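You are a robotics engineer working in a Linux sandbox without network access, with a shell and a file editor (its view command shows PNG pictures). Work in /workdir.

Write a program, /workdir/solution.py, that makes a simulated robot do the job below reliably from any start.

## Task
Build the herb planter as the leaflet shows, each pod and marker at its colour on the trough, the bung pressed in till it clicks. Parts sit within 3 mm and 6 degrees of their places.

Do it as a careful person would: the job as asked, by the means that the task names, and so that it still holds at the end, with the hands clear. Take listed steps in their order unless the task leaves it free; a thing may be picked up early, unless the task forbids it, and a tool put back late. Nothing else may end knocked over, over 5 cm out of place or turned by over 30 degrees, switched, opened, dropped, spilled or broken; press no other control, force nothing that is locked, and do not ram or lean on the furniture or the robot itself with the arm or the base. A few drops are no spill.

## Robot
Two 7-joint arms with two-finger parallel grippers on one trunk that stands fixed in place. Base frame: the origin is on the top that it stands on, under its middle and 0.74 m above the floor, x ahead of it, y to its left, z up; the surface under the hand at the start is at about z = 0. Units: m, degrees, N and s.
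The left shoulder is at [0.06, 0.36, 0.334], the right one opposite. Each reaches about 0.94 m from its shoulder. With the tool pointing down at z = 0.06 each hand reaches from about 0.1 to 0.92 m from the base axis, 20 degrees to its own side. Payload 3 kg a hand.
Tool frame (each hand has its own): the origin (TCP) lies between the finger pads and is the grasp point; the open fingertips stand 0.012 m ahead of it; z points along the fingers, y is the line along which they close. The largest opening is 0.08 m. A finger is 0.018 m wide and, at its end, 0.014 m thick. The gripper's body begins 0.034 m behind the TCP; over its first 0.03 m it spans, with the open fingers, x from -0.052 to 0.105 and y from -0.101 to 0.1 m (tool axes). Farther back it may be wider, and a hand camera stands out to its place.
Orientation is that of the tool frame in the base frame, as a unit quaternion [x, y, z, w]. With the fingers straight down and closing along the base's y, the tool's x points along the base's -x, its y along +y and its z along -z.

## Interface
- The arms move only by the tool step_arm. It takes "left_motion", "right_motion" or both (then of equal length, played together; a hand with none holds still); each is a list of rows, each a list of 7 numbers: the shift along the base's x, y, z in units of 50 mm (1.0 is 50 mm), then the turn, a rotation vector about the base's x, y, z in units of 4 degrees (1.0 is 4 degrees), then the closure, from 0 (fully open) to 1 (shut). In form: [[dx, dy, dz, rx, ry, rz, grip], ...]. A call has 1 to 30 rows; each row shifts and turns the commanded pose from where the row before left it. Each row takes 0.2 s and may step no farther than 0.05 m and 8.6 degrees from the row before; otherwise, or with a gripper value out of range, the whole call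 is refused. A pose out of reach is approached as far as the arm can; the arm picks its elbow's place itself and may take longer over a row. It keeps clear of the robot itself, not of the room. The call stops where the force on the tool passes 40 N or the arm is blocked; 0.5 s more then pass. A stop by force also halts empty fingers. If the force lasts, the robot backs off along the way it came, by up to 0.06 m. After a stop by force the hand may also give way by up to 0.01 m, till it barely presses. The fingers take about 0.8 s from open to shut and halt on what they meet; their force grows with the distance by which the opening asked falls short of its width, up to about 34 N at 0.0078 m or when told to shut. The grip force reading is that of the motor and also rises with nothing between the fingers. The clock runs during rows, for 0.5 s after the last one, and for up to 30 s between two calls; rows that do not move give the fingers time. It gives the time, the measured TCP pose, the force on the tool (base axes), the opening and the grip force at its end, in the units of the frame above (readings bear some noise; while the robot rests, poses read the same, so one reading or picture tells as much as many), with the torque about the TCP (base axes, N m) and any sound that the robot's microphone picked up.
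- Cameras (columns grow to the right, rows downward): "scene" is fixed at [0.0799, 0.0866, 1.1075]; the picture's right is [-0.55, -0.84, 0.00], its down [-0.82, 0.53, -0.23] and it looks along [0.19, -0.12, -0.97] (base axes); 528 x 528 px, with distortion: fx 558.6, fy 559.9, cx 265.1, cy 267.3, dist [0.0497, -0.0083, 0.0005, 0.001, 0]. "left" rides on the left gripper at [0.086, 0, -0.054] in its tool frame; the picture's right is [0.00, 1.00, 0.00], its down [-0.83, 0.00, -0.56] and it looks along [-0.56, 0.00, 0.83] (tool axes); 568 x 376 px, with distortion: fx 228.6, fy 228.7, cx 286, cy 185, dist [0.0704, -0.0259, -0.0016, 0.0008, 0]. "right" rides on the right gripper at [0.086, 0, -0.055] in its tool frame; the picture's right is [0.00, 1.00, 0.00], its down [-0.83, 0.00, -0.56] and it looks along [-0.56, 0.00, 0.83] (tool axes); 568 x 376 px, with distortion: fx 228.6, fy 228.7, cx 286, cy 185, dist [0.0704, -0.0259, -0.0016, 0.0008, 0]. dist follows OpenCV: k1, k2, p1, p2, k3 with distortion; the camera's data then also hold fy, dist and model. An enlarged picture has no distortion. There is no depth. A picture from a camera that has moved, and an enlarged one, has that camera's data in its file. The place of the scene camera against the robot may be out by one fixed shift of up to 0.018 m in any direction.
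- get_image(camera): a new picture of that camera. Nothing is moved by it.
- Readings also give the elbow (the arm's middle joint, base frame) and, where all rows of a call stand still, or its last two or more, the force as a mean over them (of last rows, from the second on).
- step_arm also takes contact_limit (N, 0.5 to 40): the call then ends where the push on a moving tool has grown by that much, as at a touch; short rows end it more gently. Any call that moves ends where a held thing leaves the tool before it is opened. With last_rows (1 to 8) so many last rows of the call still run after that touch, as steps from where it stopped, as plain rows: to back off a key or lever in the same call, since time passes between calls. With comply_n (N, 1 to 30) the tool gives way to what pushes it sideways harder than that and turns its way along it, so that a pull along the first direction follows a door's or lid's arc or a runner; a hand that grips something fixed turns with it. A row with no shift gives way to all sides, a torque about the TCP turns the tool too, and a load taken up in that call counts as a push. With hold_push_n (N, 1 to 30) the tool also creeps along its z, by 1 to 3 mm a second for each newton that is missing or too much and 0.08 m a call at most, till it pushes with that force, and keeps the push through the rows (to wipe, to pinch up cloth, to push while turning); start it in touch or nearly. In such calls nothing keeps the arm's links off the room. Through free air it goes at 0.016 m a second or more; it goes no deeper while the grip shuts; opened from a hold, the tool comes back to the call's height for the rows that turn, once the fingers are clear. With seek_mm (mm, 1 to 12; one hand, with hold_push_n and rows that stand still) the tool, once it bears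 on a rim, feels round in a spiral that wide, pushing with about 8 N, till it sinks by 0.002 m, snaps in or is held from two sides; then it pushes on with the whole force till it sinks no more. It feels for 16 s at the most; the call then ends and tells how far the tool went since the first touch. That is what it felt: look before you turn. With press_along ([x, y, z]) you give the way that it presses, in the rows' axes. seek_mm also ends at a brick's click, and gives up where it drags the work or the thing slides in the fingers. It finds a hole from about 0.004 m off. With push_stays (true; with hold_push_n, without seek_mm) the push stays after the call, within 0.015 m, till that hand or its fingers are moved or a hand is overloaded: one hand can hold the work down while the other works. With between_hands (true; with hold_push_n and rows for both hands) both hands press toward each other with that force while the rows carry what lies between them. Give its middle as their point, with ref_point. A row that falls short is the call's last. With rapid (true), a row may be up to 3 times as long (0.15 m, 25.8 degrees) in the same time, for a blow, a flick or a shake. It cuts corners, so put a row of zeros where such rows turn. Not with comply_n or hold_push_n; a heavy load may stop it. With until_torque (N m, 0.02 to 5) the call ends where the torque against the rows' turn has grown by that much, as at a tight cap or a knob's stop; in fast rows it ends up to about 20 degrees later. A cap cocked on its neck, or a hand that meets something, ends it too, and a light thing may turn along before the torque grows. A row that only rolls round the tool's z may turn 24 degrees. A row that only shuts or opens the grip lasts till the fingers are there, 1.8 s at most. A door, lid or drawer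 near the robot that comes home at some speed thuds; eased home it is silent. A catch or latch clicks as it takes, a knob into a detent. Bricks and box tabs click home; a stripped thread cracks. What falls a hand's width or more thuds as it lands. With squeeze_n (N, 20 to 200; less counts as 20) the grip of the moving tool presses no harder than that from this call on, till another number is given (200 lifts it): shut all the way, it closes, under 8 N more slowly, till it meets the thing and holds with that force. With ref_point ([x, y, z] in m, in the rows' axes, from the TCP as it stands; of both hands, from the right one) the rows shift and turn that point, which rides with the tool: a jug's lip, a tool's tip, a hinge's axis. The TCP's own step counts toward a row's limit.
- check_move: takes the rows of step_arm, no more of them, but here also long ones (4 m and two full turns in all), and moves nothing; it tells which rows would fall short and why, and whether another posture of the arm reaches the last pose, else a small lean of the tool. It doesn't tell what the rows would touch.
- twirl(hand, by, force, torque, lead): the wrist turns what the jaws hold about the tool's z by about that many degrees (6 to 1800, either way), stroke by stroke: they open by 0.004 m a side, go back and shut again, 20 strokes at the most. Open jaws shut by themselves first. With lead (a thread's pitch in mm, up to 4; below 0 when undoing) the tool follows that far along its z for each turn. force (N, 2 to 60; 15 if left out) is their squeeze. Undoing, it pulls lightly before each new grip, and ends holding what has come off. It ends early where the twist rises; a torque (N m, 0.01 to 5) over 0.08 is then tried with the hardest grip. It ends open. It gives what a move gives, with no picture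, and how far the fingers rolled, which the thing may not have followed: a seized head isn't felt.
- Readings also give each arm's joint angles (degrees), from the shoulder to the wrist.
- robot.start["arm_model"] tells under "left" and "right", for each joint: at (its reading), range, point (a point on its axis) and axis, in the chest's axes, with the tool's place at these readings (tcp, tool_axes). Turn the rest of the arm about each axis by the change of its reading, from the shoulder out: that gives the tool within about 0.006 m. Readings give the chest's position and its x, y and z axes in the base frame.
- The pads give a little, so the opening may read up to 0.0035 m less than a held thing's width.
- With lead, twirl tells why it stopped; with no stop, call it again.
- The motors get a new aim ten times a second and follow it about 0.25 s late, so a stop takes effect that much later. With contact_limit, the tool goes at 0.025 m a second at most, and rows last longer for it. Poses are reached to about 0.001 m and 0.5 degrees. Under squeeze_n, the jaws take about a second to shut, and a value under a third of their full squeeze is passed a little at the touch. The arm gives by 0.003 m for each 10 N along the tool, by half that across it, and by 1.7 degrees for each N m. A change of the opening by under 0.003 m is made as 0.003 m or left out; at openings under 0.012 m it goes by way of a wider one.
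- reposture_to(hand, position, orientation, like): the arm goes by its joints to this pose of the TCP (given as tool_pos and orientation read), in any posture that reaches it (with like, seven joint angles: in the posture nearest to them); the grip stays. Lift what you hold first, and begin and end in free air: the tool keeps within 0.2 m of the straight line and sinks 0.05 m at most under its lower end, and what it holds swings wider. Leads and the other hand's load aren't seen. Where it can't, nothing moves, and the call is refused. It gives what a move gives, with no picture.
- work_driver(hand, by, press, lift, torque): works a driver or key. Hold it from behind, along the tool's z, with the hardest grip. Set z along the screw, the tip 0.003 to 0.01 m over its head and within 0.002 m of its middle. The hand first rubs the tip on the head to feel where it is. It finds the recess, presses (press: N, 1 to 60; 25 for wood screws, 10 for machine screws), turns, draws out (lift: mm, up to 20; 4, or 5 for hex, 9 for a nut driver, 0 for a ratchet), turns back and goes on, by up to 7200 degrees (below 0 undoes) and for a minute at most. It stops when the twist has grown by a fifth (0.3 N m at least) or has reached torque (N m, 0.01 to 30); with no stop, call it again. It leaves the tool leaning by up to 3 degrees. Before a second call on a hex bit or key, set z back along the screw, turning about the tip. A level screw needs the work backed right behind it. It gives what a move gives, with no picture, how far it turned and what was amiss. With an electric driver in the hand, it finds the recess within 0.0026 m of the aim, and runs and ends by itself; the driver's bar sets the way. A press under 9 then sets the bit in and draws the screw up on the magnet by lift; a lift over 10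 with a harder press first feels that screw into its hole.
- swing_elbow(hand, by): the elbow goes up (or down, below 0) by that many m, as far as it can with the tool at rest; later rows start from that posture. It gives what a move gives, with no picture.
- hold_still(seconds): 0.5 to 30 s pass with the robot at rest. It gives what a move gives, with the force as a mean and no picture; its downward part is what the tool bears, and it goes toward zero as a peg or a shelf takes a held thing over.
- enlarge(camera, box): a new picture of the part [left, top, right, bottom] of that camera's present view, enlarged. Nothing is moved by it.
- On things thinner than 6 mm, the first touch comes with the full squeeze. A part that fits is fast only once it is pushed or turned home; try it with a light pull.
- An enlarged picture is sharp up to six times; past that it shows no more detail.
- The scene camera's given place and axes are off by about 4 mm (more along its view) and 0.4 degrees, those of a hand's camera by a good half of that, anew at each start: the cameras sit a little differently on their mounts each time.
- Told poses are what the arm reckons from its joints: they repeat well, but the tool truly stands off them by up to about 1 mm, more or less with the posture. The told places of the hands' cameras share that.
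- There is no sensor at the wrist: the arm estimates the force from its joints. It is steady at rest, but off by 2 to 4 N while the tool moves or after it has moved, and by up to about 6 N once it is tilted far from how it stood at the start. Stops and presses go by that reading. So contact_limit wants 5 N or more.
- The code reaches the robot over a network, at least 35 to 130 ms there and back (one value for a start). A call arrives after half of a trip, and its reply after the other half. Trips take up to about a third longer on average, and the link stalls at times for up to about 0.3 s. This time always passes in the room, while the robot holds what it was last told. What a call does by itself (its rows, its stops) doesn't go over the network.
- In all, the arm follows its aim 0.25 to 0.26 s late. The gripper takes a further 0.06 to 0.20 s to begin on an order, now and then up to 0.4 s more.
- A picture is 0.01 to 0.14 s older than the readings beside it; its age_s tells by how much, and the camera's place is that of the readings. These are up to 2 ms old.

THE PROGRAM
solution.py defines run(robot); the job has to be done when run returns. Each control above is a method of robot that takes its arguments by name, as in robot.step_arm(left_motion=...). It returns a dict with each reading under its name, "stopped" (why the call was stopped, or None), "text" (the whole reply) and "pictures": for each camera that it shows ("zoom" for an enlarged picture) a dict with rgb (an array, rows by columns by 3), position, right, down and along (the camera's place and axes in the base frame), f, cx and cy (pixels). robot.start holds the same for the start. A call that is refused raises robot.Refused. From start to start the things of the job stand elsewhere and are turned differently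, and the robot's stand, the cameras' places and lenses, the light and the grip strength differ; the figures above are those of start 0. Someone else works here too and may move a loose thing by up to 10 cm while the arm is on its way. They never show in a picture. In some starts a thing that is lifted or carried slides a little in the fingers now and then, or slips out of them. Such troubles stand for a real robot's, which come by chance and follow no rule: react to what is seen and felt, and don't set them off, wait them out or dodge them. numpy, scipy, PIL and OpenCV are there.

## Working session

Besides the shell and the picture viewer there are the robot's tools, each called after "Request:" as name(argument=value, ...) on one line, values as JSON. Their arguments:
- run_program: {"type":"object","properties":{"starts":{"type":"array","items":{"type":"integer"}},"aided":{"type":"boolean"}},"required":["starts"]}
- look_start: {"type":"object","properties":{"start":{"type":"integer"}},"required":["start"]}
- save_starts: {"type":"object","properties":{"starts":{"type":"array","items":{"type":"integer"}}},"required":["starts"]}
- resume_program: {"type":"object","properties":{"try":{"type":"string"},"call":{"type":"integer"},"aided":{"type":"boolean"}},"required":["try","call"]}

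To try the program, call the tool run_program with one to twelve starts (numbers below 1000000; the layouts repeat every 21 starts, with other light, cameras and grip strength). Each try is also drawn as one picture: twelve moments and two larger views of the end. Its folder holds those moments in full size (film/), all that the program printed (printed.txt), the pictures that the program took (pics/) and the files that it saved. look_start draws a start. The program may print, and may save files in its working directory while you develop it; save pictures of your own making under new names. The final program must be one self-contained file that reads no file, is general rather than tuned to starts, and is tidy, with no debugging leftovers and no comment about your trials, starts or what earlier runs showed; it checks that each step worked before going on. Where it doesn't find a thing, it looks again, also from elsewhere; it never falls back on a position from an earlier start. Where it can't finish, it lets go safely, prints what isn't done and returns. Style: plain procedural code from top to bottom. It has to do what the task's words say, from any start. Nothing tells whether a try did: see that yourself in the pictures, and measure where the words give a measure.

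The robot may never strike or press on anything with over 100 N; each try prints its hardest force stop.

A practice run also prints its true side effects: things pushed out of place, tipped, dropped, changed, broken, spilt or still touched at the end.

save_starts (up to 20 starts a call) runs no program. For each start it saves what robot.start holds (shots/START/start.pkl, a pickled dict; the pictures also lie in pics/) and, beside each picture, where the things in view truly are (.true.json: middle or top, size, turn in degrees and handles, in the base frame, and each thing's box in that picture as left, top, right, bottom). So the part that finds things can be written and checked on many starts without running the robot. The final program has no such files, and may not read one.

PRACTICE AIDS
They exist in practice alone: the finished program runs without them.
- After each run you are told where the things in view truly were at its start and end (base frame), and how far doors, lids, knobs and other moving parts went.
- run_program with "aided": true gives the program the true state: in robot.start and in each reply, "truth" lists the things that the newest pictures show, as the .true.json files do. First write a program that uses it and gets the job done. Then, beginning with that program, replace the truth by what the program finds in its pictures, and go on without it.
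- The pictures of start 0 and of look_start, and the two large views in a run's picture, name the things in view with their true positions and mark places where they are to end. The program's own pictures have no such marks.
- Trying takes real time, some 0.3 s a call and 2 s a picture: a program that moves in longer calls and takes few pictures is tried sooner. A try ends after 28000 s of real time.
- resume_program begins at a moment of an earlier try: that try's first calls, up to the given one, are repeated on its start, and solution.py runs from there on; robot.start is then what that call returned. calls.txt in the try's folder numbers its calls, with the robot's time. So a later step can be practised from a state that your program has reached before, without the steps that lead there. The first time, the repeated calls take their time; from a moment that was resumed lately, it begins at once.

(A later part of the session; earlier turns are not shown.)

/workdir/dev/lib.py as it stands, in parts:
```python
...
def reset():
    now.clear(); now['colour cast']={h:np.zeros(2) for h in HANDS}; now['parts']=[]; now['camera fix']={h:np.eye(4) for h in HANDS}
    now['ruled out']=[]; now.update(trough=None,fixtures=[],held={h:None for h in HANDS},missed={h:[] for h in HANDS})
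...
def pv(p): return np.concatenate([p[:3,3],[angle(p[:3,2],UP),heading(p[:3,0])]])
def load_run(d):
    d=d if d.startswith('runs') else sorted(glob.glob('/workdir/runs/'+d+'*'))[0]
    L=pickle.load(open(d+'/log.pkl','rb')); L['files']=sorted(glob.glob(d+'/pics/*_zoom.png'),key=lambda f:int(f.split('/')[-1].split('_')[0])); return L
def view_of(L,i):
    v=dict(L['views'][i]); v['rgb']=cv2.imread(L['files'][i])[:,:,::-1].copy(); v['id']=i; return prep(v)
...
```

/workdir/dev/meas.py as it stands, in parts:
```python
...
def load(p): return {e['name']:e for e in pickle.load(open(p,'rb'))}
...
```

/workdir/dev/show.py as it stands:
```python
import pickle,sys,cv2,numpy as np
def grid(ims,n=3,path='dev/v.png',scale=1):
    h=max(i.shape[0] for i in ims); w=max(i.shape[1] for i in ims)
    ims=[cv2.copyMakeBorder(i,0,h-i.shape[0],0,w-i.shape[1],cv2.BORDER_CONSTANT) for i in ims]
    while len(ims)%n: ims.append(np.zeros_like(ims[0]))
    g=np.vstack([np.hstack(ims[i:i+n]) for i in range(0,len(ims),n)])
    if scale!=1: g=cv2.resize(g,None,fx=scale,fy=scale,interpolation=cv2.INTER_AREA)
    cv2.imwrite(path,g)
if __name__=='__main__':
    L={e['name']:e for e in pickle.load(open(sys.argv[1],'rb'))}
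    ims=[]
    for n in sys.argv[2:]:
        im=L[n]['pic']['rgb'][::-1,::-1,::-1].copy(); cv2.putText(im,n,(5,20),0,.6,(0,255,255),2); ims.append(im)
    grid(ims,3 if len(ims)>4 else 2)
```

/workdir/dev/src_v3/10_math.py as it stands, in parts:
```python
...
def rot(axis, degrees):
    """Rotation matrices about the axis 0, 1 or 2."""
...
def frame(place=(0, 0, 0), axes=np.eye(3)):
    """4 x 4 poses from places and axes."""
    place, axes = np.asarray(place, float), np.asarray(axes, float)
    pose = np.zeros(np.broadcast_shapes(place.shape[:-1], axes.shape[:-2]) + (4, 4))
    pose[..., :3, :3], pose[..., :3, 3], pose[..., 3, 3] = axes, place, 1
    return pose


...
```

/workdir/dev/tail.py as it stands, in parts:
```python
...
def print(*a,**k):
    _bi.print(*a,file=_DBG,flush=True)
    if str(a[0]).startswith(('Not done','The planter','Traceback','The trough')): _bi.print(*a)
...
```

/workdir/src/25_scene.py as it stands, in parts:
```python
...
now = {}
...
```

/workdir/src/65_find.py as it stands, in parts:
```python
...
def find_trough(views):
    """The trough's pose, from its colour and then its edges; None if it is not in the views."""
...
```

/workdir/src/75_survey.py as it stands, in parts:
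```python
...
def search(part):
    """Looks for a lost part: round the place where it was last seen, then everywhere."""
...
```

View /workdir/dev/v.png

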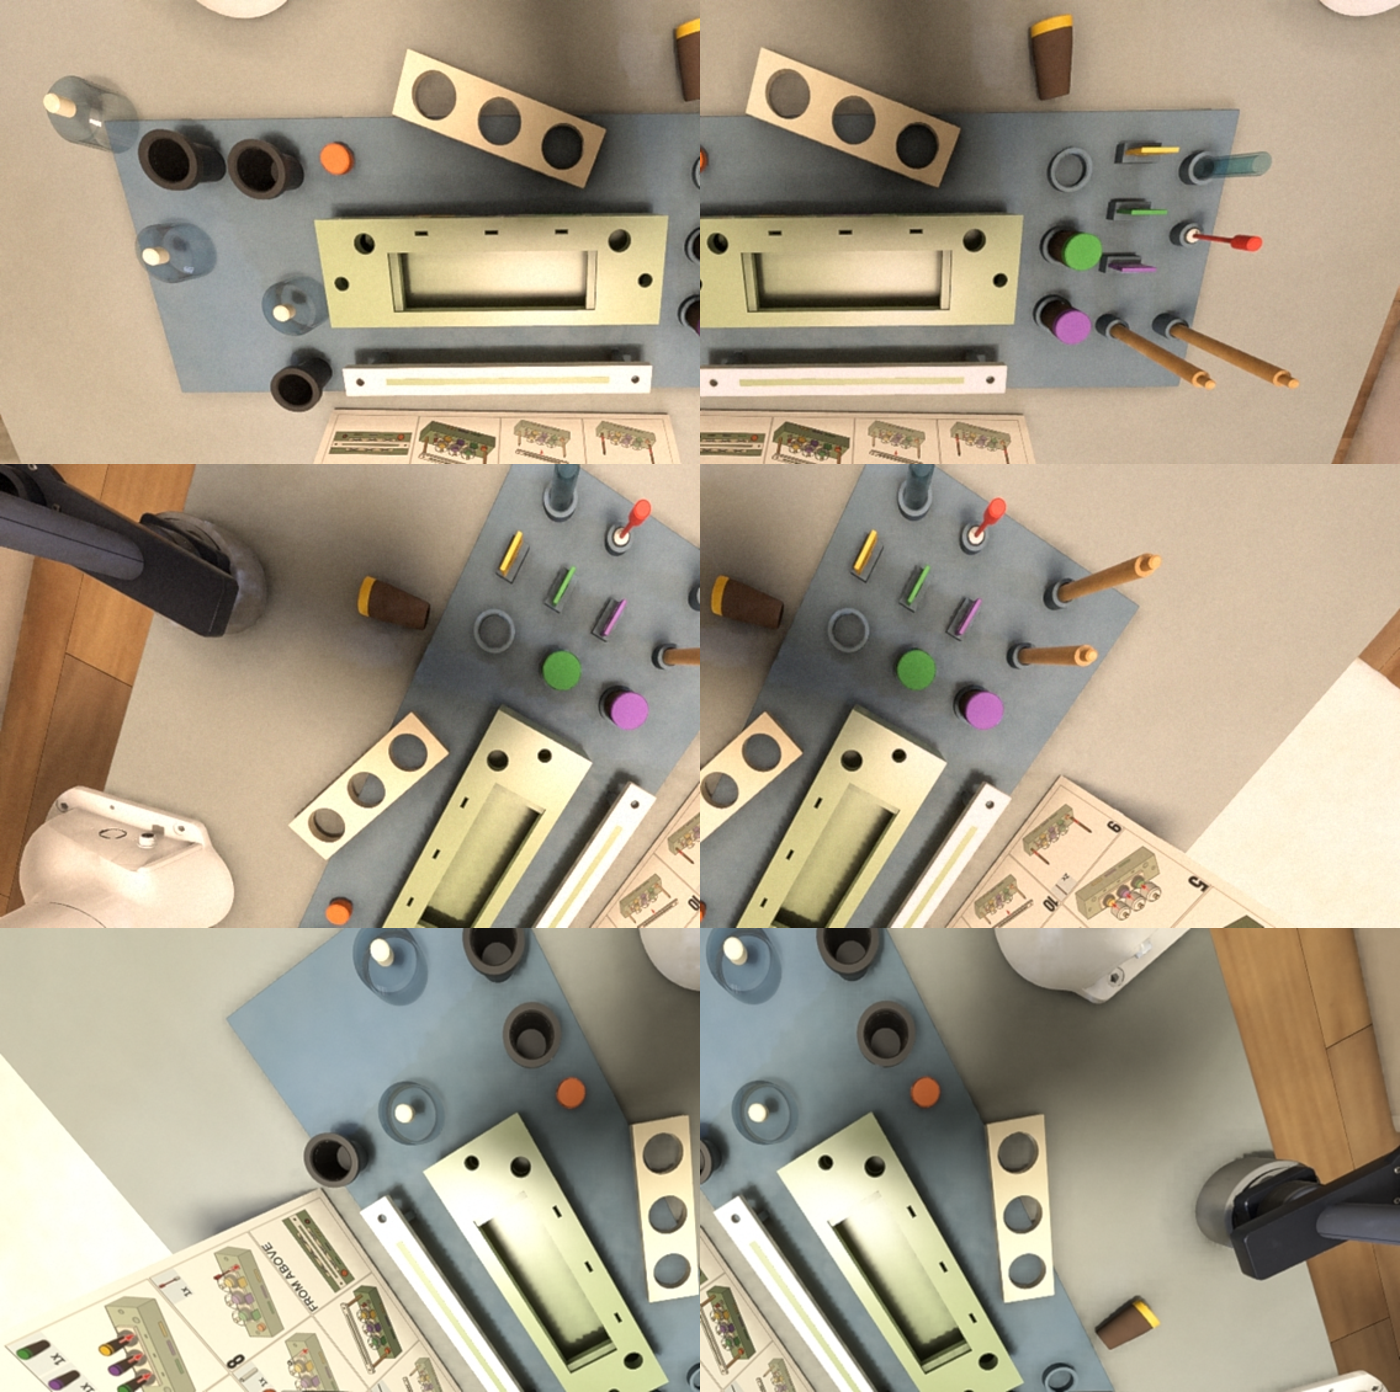

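```bash
cd /workdir; ls shots | tr '\n' ' '; cat src/50_cam.py src/60_fit.py
```

```text
0 1 10 11 12 13 14 15 16 17 18 19 2 3 4 5 6 7 8 9 # ---------------------------------------------------------------- taking pictures

MOUNT = {hand: frame([85.65, 0, height], rot(2, 90) @ rot(0, -34.2)) for hand, height in (('left', -54.6), ('right', -53.7))}


def camera_of(view):
    return view['told'] @ now['camera fix'][view['hand']]


def project(view, points, camera=None):
    local = carry(inverse(camera_of(view) if camera is None else camera), points)
    return view['centre'] + view['f'] * local[..., :2] / np.maximum(local[..., 2:], 1e-3)


def rays(view, pixels):
    flat = (np.asarray(pixels, float) - view['centre']) / view['f']
    return unit(np.concatenate([flat, np.ones(flat.shape[:-1] + (1,))], -1) @ camera_of(view)[:3, :3].T)


def in_picture(view, pixels, border=2):
    return ((pixels > border) & (pixels < np.array(view['rgb'].shape[1::-1]) - 1 - border)).all(-1)


def make_view(hand, picture, opening):
    axes = Rotation.from_matrix(np.array([picture['right'], picture['down'], picture['along']]).T).as_matrix()
    told = frame(1000 * np.array(picture['position']), axes)
    return {'hand': hand, 'told': told, 'tool': told @ inverse(MOUNT[hand]), 'opening': opening, 'f': picture['f'],
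            'centre': np.array([picture['cx'], picture['cy']]), 'rgb': np.asarray(picture['rgb']),
            'smooth': cv2.GaussianBlur(np.float32(picture['rgb']), (0, 0), 0.7)}


def photograph(hand, window):
    """An enlarged picture of a window (left, top, right, bottom) of a hand's camera."""
    picture = now['robot'].enlarge(camera=hand, box=[float(v) for v in window])['pictures']['zoom']
    view = make_view(hand, picture, opening_of(hand))
    now['seen tool'][hand] = view['tool']
    now['tool offset'][hand] = view['tool'][:3, 3] - 1000 * reading(hand, 'tool_pos')
    return view


def close_up(hand, points, spare=8):
    """A picture that just takes in these points, with some mm to spare."""
    lens = now['lens'][hand]
    size = np.array(lens['rgb'].shape[1::-1], float)
    local = carry(inverse(tool_of(hand) @ MOUNT[hand] @ now['camera fix'][hand]), points)
    flat = np.clip(local[:, :2] / np.maximum(local[:, 2:], 10), -1.3, 1.3)
    square = (flat ** 2).sum(1, keepdims=True)
    pixels = [lens['cx'], lens['cy']] + lens['f'] * flat * (1 + lens['dist'][0] * square + lens['dist'][1] * square ** 2)
    low, high = np.clip(pixels.min(0), 0, size), np.clip(pixels.max(0), 0, size)
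    extent = high - low + 2 * spare * lens['f'] / max(np.median(local[:, 2]), 60)
    half = size / 2 * np.clip((extent / size).max(), 1 / 6, 1)
    middle = np.clip((low + high) / 2, half, size - half)
    return photograph(hand, np.concatenate([np.maximum(middle - half, 0), np.minimum(middle + half, size)]))


def wide_views(hand):
    """Two pictures that cover all that a hand's camera sees beyond its fingers."""
    height, width = now['lens'][hand]['rgb'].shape[:2]
    return [photograph(hand, [left, 0, left + width * 2 // 3, height * 2 // 3]) for left in (0, width - width * 2 // 3)]


def aim_camera(hand, target, bearing, slant, reach, leeway=25):
    """Brings a hand's camera to look at a point: toward a bearing, slanting from the vertical, from a distance."""
    poses, costs = [], []
    for swerve in np.arange(-leeway, leeway + 1, 12.5 if leeway < 60 else 20):
        for lean, back in ((0, 0), (-10, 0), (10, 0), (0, 50), (-10, 50), (20, 50)):
            sight = rot(2, bearing + swerve) @ rot(1, -slant - lean) @ -UP
            axes = rot(2, bearing + swerve) @ rot(1, 21 - slant - lean) @ DOWN
            poses.append(frame(target - (reach + back) * sight - axes @ MOUNT[hand][:3, 3], axes))
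            costs.append(3 * abs(swerve) / leeway + abs(lean) / 5 + back / 20)
    joints = best_posture(hand, poses, costs)
    if joints is None or not travel(hand, joints):
        return False
    play(hand, [np.zeros(6)])
    return True


def views_round(part, hands):
    """Close pictures of a part, each from another side; first from where least of it is hidden."""
    middle, reach, solids = box_of(part).mean(0), 130 + span_of(part['kind']), solids_around(part)
    points = carry(part['pose'], surface_of(part['kind'])[::11])
    sights = [(hidden(solids, middle + reach * rot(2, bearing) @ rot(1, -slant) @ UP, points).mean() + abs(bearing) / 900
               + abs(slant - 32) / 200, bearing, slant) for bearing in range(-135, 181, 45) for slant in (12, 32)]
    taken = []
    for _, bearing, slant in sorted(sights):
        if all(abs(wrapped(bearing - other)) > 60 for other in taken):
            hand = next((hand for hand in hands if aim_camera(hand, middle, bearing, slant, reach)), None)
            if hand:
                taken.append(bearing)
                yield close_up(hand, box_of(part), 25)
# ---------------------------------------------------------------- fitting a part's outline to pictures

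# Kinds of parts whose edges show also where the same colour lies on both sides.
CREASED = ('bung', 'marker')


def piece_edges(solid, eye):
    """Points and directions along the rims, edges and outlines of one solid."""
    shape, at, size = solid
    lines, points, tangents = [], [], []
    heights = [-size[2], size[2]] if size[2] > 0.1 else [size[2]]
    if shape == 'box':
        corners = np.array([(-1, -1), (1, -1), (1, 1), (-1, 1)]) * size[:2]
        lines += [([*corners[k - 1], z], [*corners[k], z]) for k in range(4) for z in heights]
        lines += [([*corner, -size[2]], [*corner, size[2]]) for corner in corners]
    else:
        for z in heights:
            radius = size[int(z > 0)]
            around = np.linspace(0, 2 * np.pi, int(14 + 1.3 * radius), endpoint=False)
            points.append(np.stack([radius * np.cos(around), radius * np.sin(around), np.full(len(around), z)], 1))
            tangents.append(np.stack([-np.sin(around), np.cos(around), 0 * around], 1))
        x, y, z = (eye - at[:3, 3]) @ at[:3, :3]
        cosine = (size[:2].mean() + z * (size[1] - size[0]) / (2 * size[2])) / np.hypot(x, y)
        if abs(cosine) < 1:
            for a in np.arctan2(y, x) + np.array([-1, 1]) * np.arccos(cosine):
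                lines.append([[r * np.cos(a), r * np.sin(a), z] for r, z in zip(size[:2], (-size[2], size[2]))])
    for start, end in np.array(lines):
        length = np.linalg.norm(end - start)
        if length > 3:
            count = int(1.6 * length ** 0.55)
            points.append(start + ((np.arange(count) + 1) / (count + 1))[:, None] * (end - start))
            tangents.append(np.tile((end - start) / length, (count, 1)))
    return carry(at, np.vstack(points)), np.vstack(tangents) @ at[:3, :3].T


def outline(kind, pose, eye):
    """The edges of a part that show from the eye: points, tangents, outward normals and the colour inside."""
    colours = np.array([colour for colour, _ in PIECES[kind]] + ['none'])
    solids = placed(pose, [solid for _, solid in PIECES[kind]])
    edges = [piece_edges(solid, eye) for solid in solids]
    owner = np.concatenate([[k] * len(points) for k, (points, _) in enumerate(edges)])
    points, tangents = (np.vstack(column) for column in zip(*edges))
    normals = unit(np.cross(points - eye, tangents))
    probes = unit(np.vstack([points - 0.15 * normals, points + 0.15 * normals]) - eye)
    ranges = np.linalg.norm(points - eye, axis=1)
    depths = np.array([ray_entry(solid, eye, probes) for solid in solids] + [np.full(len(probes), 1e6)])
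    clear = np.isin(colours, ('clear', 'glass'))
    depths[np.ix_(clear, np.tile(~clear[owner], 2))] = np.inf
    first, depths = depths.argmin(0).reshape(2, -1), depths.min(0).reshape(2, -1)
    flipped = first[0] != owner
    normals[flipped] *= -1
    inner, outer = np.where(flipped, first[::-1], first)
    beyond = np.where(flipped, depths[0], depths[1]) - ranges
    keep = (inner == owner) & (beyond > -0.8) & ((colours[inner] != colours[outer]) | (beyond > 4) | (family(kind) in CREASED))
    marks = colours[owner] == 'mark'
    normals[marks] *= -1
    inside = colours[np.where(marks, outer, owner)]
    keep &= inside != 'none'
    return points[keep], tangents[keep], normals[keep], inside[keep]


def hand_solids(tool, opening):
    """The gripper, for telling what it hides."""
    solids = [box([-22, -102, -110], [22, 102, -33]), box([-54, -18, -90], [-28, 18, -43])]
    for side in (1, -1):
        solids += [slab(21, 17, -7, 13, 0, side * (opening / 2 + 6.5)), slab(22, 18, -19, -7, 0, side * (opening / 2 + 14)),
                   slab(22, 22, -34, -19, 0, side * (opening / 2 + 17))]
    return placed(tool, solids)


def edge_candidates(view, kind, pose, hiders, reach):
    """For each visible edge point of a part, the four likeliest steps in the picture within reach (mm) of it."""
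    camera = camera_of(view)
    eye = camera[:3, 3]
    points, tangents, normals, colours = outline(kind, pose, eye)
    keep = in_picture(view, project(view, points, camera), 3) & ((points - eye) @ camera[:3, 2] > 20)
    keep[keep] = ~hidden(hiders + hand_solids(view['tool'], view['opening']), eye, points[keep] + 0.7 * normals[keep])
    if keep.sum() < 4:
        return None
    points, tangents, normals, colours = points[keep], tangents[keep], normals[keep], colours[keep]
    pixels = project(view, points, camera)
    across = (project(view, points + 0.1 * normals, camera) - pixels) * 10
    along = unit(project(view, points + 0.1 * tangents, camera) - pixels)
    pixel_size = 1 / np.linalg.norm(across, axis=1)
    count = int(np.clip(reach / np.median(pixel_size), 4, 60) / 0.7) + 4
    offsets = 0.7 * np.arange(-count, count + 1) * pixel_size[:, None]
    grid = pixels[:, None] + offsets[..., None] * across[:, None]
    profile = sum(cv2.remap(view['smooth'], np.float32(grid + k * along[:, None]), None, cv2.INTER_LINEAR,
                            borderMode=cv2.BORDER_REPLICATE) for k in (-1.3, 0, 1.3)) / 3
    slope = np.linalg.norm(profile[:, 2:] - profile[:, :-2], axis=2)
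    before, middle, after = slope[:, 2:-4], slope[:, 3:-3], slope[:, 4:-2]
    places = offsets[:, 4:-4] + 0.35 * pixel_size[:, None] * np.clip((before - after) / (before - 2 * middle + after - 1e-6), -1, 1)
    inside, outside = profile[:, 1:-7], profile[:, 7:-1]
    contrast = middle / (profile[:, 4:-4].mean(2) + 25)
    weights = np.zeros(middle.shape)
    for colour in set(colours):
        rows = colours == colour
        weights[rows] = edge_weight(view, colour, contrast[rows], inside[rows], outside[rows])
    weights *= (middle > before) & (middle >= after)
    best = np.argsort(-weights * np.exp(-0.3 * (places / reach) ** 2), axis=1)[:, :4]
    return {'points': points, 'normals': normals, 'places': np.take_along_axis(places, best, 1),
            'weights': np.take_along_axis(weights, best, 1), 'blur': np.hypot(0.6 * pixel_size, 0.12)}


def shows(view, points):
    """Whether the box round these points reaches into a view."""
    pixels = project(view, points)
    return (pixels.max(0) > 0).all() and (pixels.min(0) < view['rgb'].shape[1::-1]).all()


def joined(matches):
    return {key: np.concatenate([match[key] for match in matches]) for key in matches[0]}


def motion_rates(match, pivot):
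    """How each edge point moves outward with the shifts and turns of a frame."""
    lever = np.cross(match['points'] - pivot[:3, 3], match['normals'])
    return np.hstack([match['normals'] @ pivot[:3, :3], np.radians(lever @ pivot[:3, :3])])


def agreement(match, moves, width):
    """For each set of outward moves and each edge point, how well its candidates agree with the move."""
    misses = (match['places'] - moves[..., None]) / np.hypot(match['blur'], width)[:, None]
    return match['weights'] / (1 + 0.5 * misses ** 2) ** 2


def search_motion(match, rates, spread, slack):
    """The motion within its spread that most edge points agree on, by narrowing random trials."""
    chance = np.random.default_rng(1)
    some = slice(None, None, 1 + len(rates) // 260)
    match, rates = {key: value[some] for key, value in match.items()}, rates[some]
    middle, scatter = np.zeros(len(spread)), np.diag(spread ** 2)
    for _ in range(5):
        trials = chance.multivariate_normal(middle, scatter, 350, method='cholesky')
        trials[0] = middle
        width = np.hypot(slack, 0.35 * np.sqrt(((rates @ scatter) * rates).sum(1).mean()))
        scores = agreement(match, trials @ rates.T, width).max(-1).mean(-1) * (1 - 0.012 * ((trials / spread) ** 2).sum(1))
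        elite = trials[np.argsort(-scores)[:18]]
        middle, scatter = elite[:9].mean(0), np.cov(elite.T) + 0.08 * scatter
    return middle


def settle_motion(match, rates, spread, motion, origin, slack):
    """Robust least squares from a first motion."""
    index = np.arange(len(rates))
    for width in slack + np.array([0.8, 0.5, 0.3, 0.15, 0.05, 0, 0]):
        votes = agreement(match, rates @ motion, width)
        pick = votes.argmax(1)
        weights = votes[index, pick] / (match['blur'] ** 2 + slack ** 2) * min(1, 3 * len(spread) ** 2 / len(rates))
        information = rates.T @ (weights[:, None] * rates) + np.diag(spread ** -2)
        motion = np.linalg.solve(information, rates.T @ (weights * match['places'][index, pick]) + origin / spread ** 2)
    return motion


def matches_in(views, kind, pose, hiders, reach):
    return list(filter(None, (edge_candidates(view, kind, pose, hiders, reach) for view in views)))


def fit_once(views, kind, pose, spread, hiders, pivot, slack):
    total, score, count = np.zeros(6), 0, 0
    reach = 2 * spread[:3].max() + np.radians(2 * spread[3:].max()) * min(span_of(kind), 120) / 2 + 1
    for stage, reach in enumerate((reach, reach / 3 + 1, 1.5)):
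        matches = matches_in(views, kind, pose, hiders, reach)
        if not matches:
            return 0, pose, 0
        match = joined(matches)
        rates = motion_rates(match, pivot)
        motion = search_motion(match, rates, spread / (1 + 2 * stage), slack) if stage < 2 else np.zeros(6)
        motion = settle_motion(match, rates, spread, motion, -total, slack)
        step = pivot @ frame(motion[:3], turn(motion[3:])) @ inverse(pivot)
        pose, pivot, total = trued(step @ pose), shifted(pivot, pivot[:3, :3] @ motion[:3]), total + motion
        score, count = agreement(match, rates @ motion, slack + 0.15).max(1).mean(), len(rates)
    return score, pose, count


def fit(views, kind, pose, spreads, hiders, pivot=None, slack=0.3):
    """Fits a part to pictures from a first pose, once for each spread by which that may be off (three shifts, three
    turns of the pivot frame). Gives the share of its outline that is found, the pose, and how many points could show."""
    views = [view for view in views if shows(view, carry(pose, corners_of(kind)))]
    score, count = 1, 0
    for spread in np.array(spreads, float):
        if score > 0.1:
            about = frame(carry(pose, middle_of(kind))) if pivot is None else pivot
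            score, pose, count = fit_once(views, kind, pose, spread, hiders, about, slack)
    return score, pose, count


def own_evidence(views, kind, pose, rival, hiders):
    """How well the views show those edges of a part in a pose that would lie elsewhere in a rival pose."""
    matches = matches_in(views, kind, pose, hiders, 1.5)
    if not matches:
        return 0
    match = joined(matches)
    moves = ((carry(rival @ inverse(pose), match['points']) - match['points']) * match['normals']).sum(1)
    votes = agreement(match, 0 * moves, 0.3).max(1)[np.abs(moves) > 1.6]
    return votes.sum() / (len(votes) + 8)


def outdoes(views, kind, rival, expected, hiders):
    """Whether the pictures speak clearly for a rival pose of a part rather than for the expected one."""
    evidence = own_evidence(views, kind, expected, rival, hiders)
    margin = 0.25 if kind == 'dome' else 0.15
    return own_evidence(views, kind, rival, expected, hiders) > max(1.35 * evidence, evidence + margin)


def calibrate(views, trough):
    """Finds the trough's pose together with how each hand's camera sits on its mount."""
    spread = np.array([8, 8, 0.5, 0.1, 0.1, 3] + [2, 2, 2, 0.3, 0.3, 0.3] * 2)
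    total = np.zeros(18)
    for reach, slack in ((10, 3), (6, 1.5), (3, 0.6), (2, 0.3)):
        matches, rates = [], []
        for view in views:
            match = edge_candidates(view, 'trough', trough, [], reach)
            if match:
                own = -motion_rates(match, camera_of(view))
                matches.append(match)
                rates.append(np.hstack([motion_rates(match, trough)] + [own * (view['hand'] == hand) for hand in HANDS]))
        motion = settle_motion(joined(matches), np.vstack(rates), spread, np.zeros(18), -total, slack)
        total += motion
        steps = [frame(step[:3], turn(step[3:])) for step in motion.reshape(3, 6)]
        trough = trough @ steps[0]
        for hand, step in zip(HANDS, steps[1:]):
            now['camera fix'][hand] = now['camera fix'][hand] @ step
    return trough
```

```bash
cd /workdir; export OMP_NUM_THREADS=1 OPENBLAS_NUM_THREADS=1; cat > dev/c1.py <<'E'
exec(open('/workdir/dev/lib.py').read())
seen=set()
for d in sorted(glob.glob('runs/0[123]*'),reverse=True):
    s=int(d.split('start')[1])
    if s in seen: continue
    try: L=load_run(d); c=L['world']['colour cast']
    except Exception as e: continue
    seen.add(s); print(s,c['left'],c['right'])
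L=load_run('runs/032_start35'); reset()
V=[view_of(L,i) for i in range(6)]
import json
T=frame([358,-140,0],rot(2,-90))
for v in V:
    top=None
for hand,vs in (('left',V[:4]),('right',V[4:])):
    for cast in ((0,0),(0.04,0),(0.08,0),(0.08,-0.08)):
        now['colour cast'][hand]=np.array(cast); P=find_trough(vs[:2]); print(hand,cast,None if P is None else pv(P))
E
python3 dev/c1.py
```

```text
41 [ 0.03 -0.05] [-0.   -0.04]
38 [-0.07  0.02] [-0.06 -0.02]
33 [-0.01  0.  ] [ 0.02 -0.04]
32 [-0.02  0.03] [-0.02  0.03]
30 [-0.02  0.  ] [-0.02 -0.03]
29 [-0.06  0.05] [-0.04  0.05]
27 [-0.03 -0.03] [ 0.03 -0.07]
25 [-0.05 -0.  ] [ 0.02 -0.01]
24 [-0.06 -0.  ] [-0.06 -0.  ]
22 [-0.    0.01] [-0.03  0.02]
21 [-0.02 -0.04] [-0.02 -0.05]
7 [-0.02  0.02] [-0.02  0.01]
2 [ 0.02 -0.05] [ 0.01 -0.06]
19 [ 0.01 -0.04] [ 0.04 -0.05]
18 [ 0.02 -0.07] [ 0.02 -0.07]
16 [-0.02  0.01] [-0.06  0.03]
15 [-0.06  0.05] [-0.03  0.03]
20 [-0.05 -0.01] [-0.04 -0.04]
13 [ 0.02 -0.03] [-0.02 -0.03]
10 [-0.02  0.01] [-0.06  0.03]
8 [-0.05  0.03] [-0.04  0.03]
6 [ 0.04 -0.03] [ 0.05 -0.05]
4 [-0.    0.01] [-0.04  0.02]
3 [-0.   -0.03] [-0.01 -0.03]
12 [-0.01 -0.  ] [ 0.   -0.06]
11 [ 0.01 -0.02] [ 0.   -0.02]
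9 [ 0.02 -0.05] [ 0.02 -0.02]
0 [-0.01  0.01] [ 0.01 -0.  ]
left (0, 0) None
left (0.04, 0) [ 361.54 -124.1     3.63    0.05  -89.43]
left (0.08, 0) [ 361.51 -124.07    3.73    0.05  -89.42]
left (0.08, -0.08) [ 361.51 -124.15    3.48    0.04  -89.42]
right (0, 0) [ 362.28 -123.58    1.31    0.08  -89.37]
right (0.04, 0) [ 362.28 -123.58    1.29    0.08  -89.37]
right (0.08, 0) [ 362.27 -123.58    1.28    0.08  -89.37]
right (0.08, -0.08) None
```

```bash
cd /workdir; export OMP_NUM_THREADS=1 OPENBLAS_NUM_THREADS=1; cat > dev/b1.py <<'E'
import pickle,glob,re
for d in sorted(glob.glob('runs/03[012]*')):
    L=pickle.load(open(d+'/log.pkl','rb'))
    for k,(n,t,_) in enumerate(L['events']):
        if 'snap' in t:
            h=re.search(r'\((\w+) hand\)',t); h=h and h.group(1)
            if not h: print(d,'?',t[:100]); continue
            pos=lambda t:re.search(h+r'_tool_pos: \[(.*?)\]',t).group(1)
            print(d,h,'before',pos(L['events'][k-1][1]),'after',pos(t),re.search(h+r'_contact_force: \[(.*?)\]',t).group(1),re.search(h+r'_orientation: \[(.*?)\]',t).group(1))
    print('   heard:',[re.search('heard: (.*)',t).group(1) for n,t,_ in L['events'] if 'heard' in t])
E
python3 dev/b1.py; sed -n '/== bung/,/== tube/p' runs/032_start24/debug.txt | cut -c1-170
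```

```text
runs/030_start10 ? t: 685.1
left_tool_pos: [0.3155, 0.0072, 0.0971]
left_orientation: [0.663, 0.748, 0.001, 0.0]
left_c
   heard: ['snap']
runs/030_start13 left before 0.3228, -0.0049, 0.094 after 0.3227, -0.0052, 0.0895 -2.0, 1.1, -0.3 0.7, 0.715, 0.004, -0.005
   heard: ['snap']
runs/030_start15 left before 0.303, -0.0475, 0.1004 after 0.3026, -0.0465, 0.0973 -0.1, 0.0, 3.0 0.809, 0.588, -0.002, -0.003
   heard: ['snap']
   heard: []
   heard: ['thud', 'thud']
runs/030_start19 ? t: 666.5
left_tool_pos: [0.3228, -0.0155, 0.0973]
left_orientation: [0.515, 0.857, 0.0, 0.001]
left_
   heard: ['snap']
runs/030_start2 left before 0.3359, -0.0112, 0.1012 after 0.3358, -0.0112, 0.0974 0.4, -0.1, 2.1 0.636, 0.772, 0.001, 0.0
   heard: ['snap']
runs/030_start20 ? t: 691.5
left_tool_pos: [0.3309, 0.0079, 0.0974]
left_orientation: [0.74, 0.673, 0.001, 0.001]
left_
   heard: ['snap']
   heard: []
runs/031_start15 ? t: 704.8
left_tool_pos: [0.3044, -0.0495, 0.0973]
left_orientation: [0.661, 0.751, -0.001, -0.001]
l
   heard: ['snap']
runs/031_start16 ? t: 661.2
left_tool_pos: [0.3273, -0.0225, 0.0971]
left_orientation: [0.681, 0.732, -0.001, 0.001]
le
   heard: ['snap']
runs/031_start18 ? t: 747.4
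left_tool_pos: [0.2543, 0.0336, 0.097]
left_orientation: [0.69, 0.724, 0.001, 0.001]
left_c
   heard: ['snap']
runs/031_start19 ? t: 710.0
left_tool_pos: [0.3224, -0.0182, 0.0974]
left_orientation: [0.749, 0.663, 0.0, 0.0]
left_co
   heard: ['snap']
runs/031_start2 ? t: 931.5
left_tool_pos: [0.3358, -0.0115, 0.0973]
left_orientation: [0.673, 0.74, 0.001, 0.002]
left
   heard: ['snap']
runs/031_start7 ? t: 641.7
left_tool_pos: [0.3325, -0.0213, 0.0978]
left_orientation: [0.633, 0.774, -0.001, 0.002]
le
   heard: ['snap']
runs/032_start21 left before 0.3129, 0.0375, 0.1021 after 0.3133, 0.0378, 0.0981 -2.7, 0.6, 3.0 0.687, 0.727, 0.001, -0.001
   heard: ['snap']
runs/032_start22 left before 0.3298, 0.0111, 0.1024 after 0.3301, 0.0116, 0.097 0.3, -0.7, 1.2 0.542, 0.841, -0.001, -0.003
   heard: ['snap']
runs/032_start24 right before 0.3303, 0.1232, 0.1051 after 0.3315, 0.1268, 0.0974 -0.9, 0.2, 0.6 0.931, -0.365, 0.0, -0.003
   heard: ['snap']
runs/032_start25 right before 0.2779, 0.0412, 0.1012 after 0.2782, 0.0417, 0.0976 -0.5, 1.1, 0.6 0.836, 0.548, 0.001, -0.002
   heard: ['snap']
runs/032_start27 left before 0.2525, -0.0544, 0.1018 after 0.2526, -0.0546, 0.0972 -1.8, 1.8, 1.4 0.786, -0.618, -0.001, 0.001
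   heard: ['snap']
runs/032_start29 right before 0.3187, 0.0834, 0.1022 after 0.3186, 0.0834, 0.0973 -2.4, 0.3, 3.3 0.814, 0.581, -0.002, 0.0
   heard: ['snap']
runs/032_start30 right before 0.3299, -0.0519, 0.1019 after 0.33, -0.0522, 0.0976 1.3, -0.3, 0.7 0.762, -0.648, -0.001, -0.001
runs/032_start30 right before 0.3714, -0.0377, 0.1014 after 0.3718, -0.0374, 0.0978 0.7, 0.7, 1.7 -0.645, 0.764, 0.0, 0.001
runs/032_start30 right before 0.369, 0.0009, 0.1071 after 0.3691, 0.0016, 0.0986 0.5, -0.4, -0.6 -0.678, 0.736, 0.001, 0.003
runs/032_start30 right before 0.3932, 0.0239, 0.1131 after 0.3937, 0.0238, 0.1095 1.0, 0.7, 2.2 -0.426, 0.905, -0.001, 0.003
   heard: ['snap', 'pop', 'snap', 'pop, thud', 'snap', 'pop', 'snap', 'pop, thud']
runs/032_start32 left before 0.3177, -0.0185, 0.1022 after 0.3174, -0.0181, 0.0975 -1.5, 2.4, -1.5 0.678, 0.735, 0.001, 0.001
   heard: ['snap']
runs/032_start33 left before 0.2801, -0.0155, 0.1023 after 0.2801, -0.0152, 0.0975 -2.3, 4.1, 10.4 0.775, 0.632, -0.001, 0.001
   heard: ['snap']
   heard: []
runs/032_start38 right before 0.3317, -0.0264, 0.1021 after 0.3315, -0.0257, 0.0972 -1.2, -1.0, 0.9 -0.646, 0.763, -0.002, -0.001
   heard: ['snap']
runs/032_start41 left before 0.3313, 0.0081, 0.1029 after 0.3312, 0.0082, 0.0974 -0.2, 0.6, -1.6 0.769, 0.639, -0.001, -0.001
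   heard: ['snap']
[ 619 115] == bung: right cost 65 lean 30 yaw 90 at [ 168. -166.   21.  180.   45.] STAGE (17s)
[ 642 116]    refit 0.47 (was 0.50) [-0.28  0.29  0.17] tilt 180.0 free 0.47/178.9
[ 647 117]    refit 0.50 (was 0.50) [ 0.05 -0.02 -0.  ] tilt 180.0 free 0.50/179.6
[ 654 117]    held 26.7 [-0.13  0.04  0.31  0.14 -0.07 -0.23]
[ 660 117]    reposture False [ 67.  22. -92. 164.  67.  86.   7.] [ 64. -30.   2. 115.   1.  95.   6.]
[ 662 117]    reposture False [ 67.  22. -92. 164.  67.  86.   7.] [ 61.  -4. -40. 140.  34.  91.   6.]
[ 666 118]    in hand 0.58 bottom [ 0.96 -0.34 -0.14] top [ 0.98 -0.32 -0.15] turn [-0.06  0.06  0.07] 
[ 672 119]    in hand 0.59 bottom [ 0.   -0.   -0.02] top [-0.02 -0.   -0.01] turn [-0.01 -0.07  0.  ] 
[ 675 119]    sink left -0.2 F [-1.3  0.8  3. ] off [ 0.51 -0.06] at [351.28 -58.97  24.35] open 26.5
[ 680 119] == bung: left cost 26 lean 29 yaw 90 at [ 311. -349.   20.   66.  180.]  (1s)
[ 690 120]    refit 0.30 (was 0.50) [2.29 7.39 2.45] tilt 48.6 free 0.30/48.6
[ 697 121]    refit 0.30 (was 0.50) [ 0.06 -4.8  -3.72] tilt 55.1 free 0.29/53.9
[ 709 121]    held 26.7 [ 0.01  0.05  0.58  0.11  0.19 -0.17]
[ 714 123]    in hand 0.37 bottom [ 0.69 -0.13  3.52] top [ 0.79 -0.26  3.6 ] turn [-0.28 -0.34 -0.23] 
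[ 714 123]    trough 0.82 [-0.    0.75 -0.38  0.06]
[ 718 125]    in hand 0.41 bottom [ 1.58  0.57 -0.81] top [ 1.55  0.62 -0.84] turn [0.08 0.12 0.11] 
[ 718 125]    trough 0.74 [-0.11 -0.21 -0.02 -0.02]
[ 722 125]      stopped: stopped in row 11 (left hand): touch 
[ 722 125]    sink left 7.6 F [-0.1 -0.1  0.2] off [-0.07  0.16] at [-121.15  -30.07   71.65] open 26.7
[ 723 125]    push moved [ 0.  -0.1  0. ] F [-2.8  0.3 10.6]
[ 725 125]      stopped: stopped in row 4 (left hand): touch 
[ 725 125]    sink left 7.6 F [-0.3  0.2  1.1] off [0. 0.] at [-121.05  -30.07   71.65] open 26.7
[ 733 125]      stopped: stopped in row 3 (left hand): it sank and bears again, or is held from two sides {'the left tool went since the first touch': [-0.0013, -0.0036, 
[ 733 125]    push moved [-1.3 -3.7 -1.5] F [0.3 0.8 0.8]
[ 734 125]      stopped: stopped in row 4 (left hand): touch 
[ 734 125]    sink left 6.1 F [ 0.9  0.3 -0.1] off [0. 0.] at [-117.45  -31.5    70.14] open 26.7
Setback: the bung stuck 6 mm short of its seat.
[ 739 127]    in hand 0.42 bottom [-0.23 -0.    0.2 ] top [-0.28 -0.01  0.17] turn [-0.    0.15 -0.  ] 
[ 739 127]    trough 0.68 [0.18 0.5  0.09 0.11]
[ 743 129]    in hand 0.43 bottom [-0.09 -0.03  0.03] top [-0.06 -0.02  0.06] turn [ 0.02 -0.11  0.01] 
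[ 743 129]    trough 0.69 [ 0.27 -0.17 -0.01 -0.07]
[ 746 129]      stopped: stopped in row 8 (left hand): touch 
[ 746 129]    sink left 7.9 F [ 0.4  0.5 -0.5] off [-0.21  0.34] at [-121.32  -30.19   71.92] open 26.7
[ 748 129]    push moved [0.  0.1 0. ] F [-3.   0.3 10.2]
[ 749 129]      stopped: stopped in row 5 (left hand): touch 
[ 749 129]    sink left 7.9 F [-0.8  0.7  1.3] off [0. 0.] at [-121.42  -30.19   71.92] open 26.7
[ 759 129]      stopped: stopped in row 3 (left hand): it sank and bears again, or is held from two sides {'the left tool went since the first touch': [-0.0025, -0.0049, 
[ 759 129]    push moved [-2.2 -5.  -1.9] F [0.7 1.6 0.8]
[ 760 129]      stopped: stopped in row 5 (left hand): touch 
[ 760 129]    sink left 5.6 F [ 0.6  0.5 -0.2] off [0.1 0.3] at [-117.    -32.33   69.55] open 26.7
[ 783 129]      stopped: stopped in row 8 (right hand): touch 
[ 783 129]    sink left 10.4 F [-1.5 -0.4 -1.6] off [0.25 0.83] at  open 0.0
[ 787 129]      stopped: stopped in row 20 (right hand): touch 
[ 787 129]    push moved [ 4.6  5.8 -1.8] F [-1.  -0.3 -1.5]
Setback: the bung has not clicked home.
[ 799 129]      stopped: stopped in row 12 (right hand): touch 
[ 799 129]    sink left 7.4 F [-0.9 -0.2 -1.4] off [0.65 0.73] at  open 0.0
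[ 805 129]      stopped: stopped in row 25 (right hand): touch {'heard': 'snap'}
[ 805 129]    push moved [ 1.2  3.6 -7.7] F [-0.9  0.2  0.6]
[ 806 129] == tube: right cost 15 lean 8 yaw -50 at [261. 354.  11.   0.  70.]  (2s)
```

```bash
cd /workdir; export OMP_NUM_THREADS=1 OPENBLAS_NUM_THREADS=1; cat dev/ov2.py; python3 dev/ov2.py 032_start24:118 032_start24:119 032_start24:120 032_start24:121 032_start24:122 032_start24:124
```

```text
exec(open('/workdir/dev/lib.py').read())
ims=[]; cache={}
for a in sys.argv[1:]:
    r,i=a.split(':'); L=cache.setdefault(r,None) or load_run(r); cache[r]=L
    i=int(i)-1; E=[e for e in L['fits'] if e['views'][-1:]==[i] or (i in e['views'] and e['tag']!='refit')]
    reset(); now.update(L['world']); v=view_of(L,i); items=[]
    for e in E[-2:]:
        restore(L,e); items.append(('trough',e['result'][1]) if e['tag']=='trough' else (e['kind'],e['result'][1] if 'result' in e else e['pose']))
    ims.append(label(draw(v,items),a+' '+' '.join(e['tag'] for e in E[-2:])))
grid(ims,3 if len(ims)>4 else 2)
```

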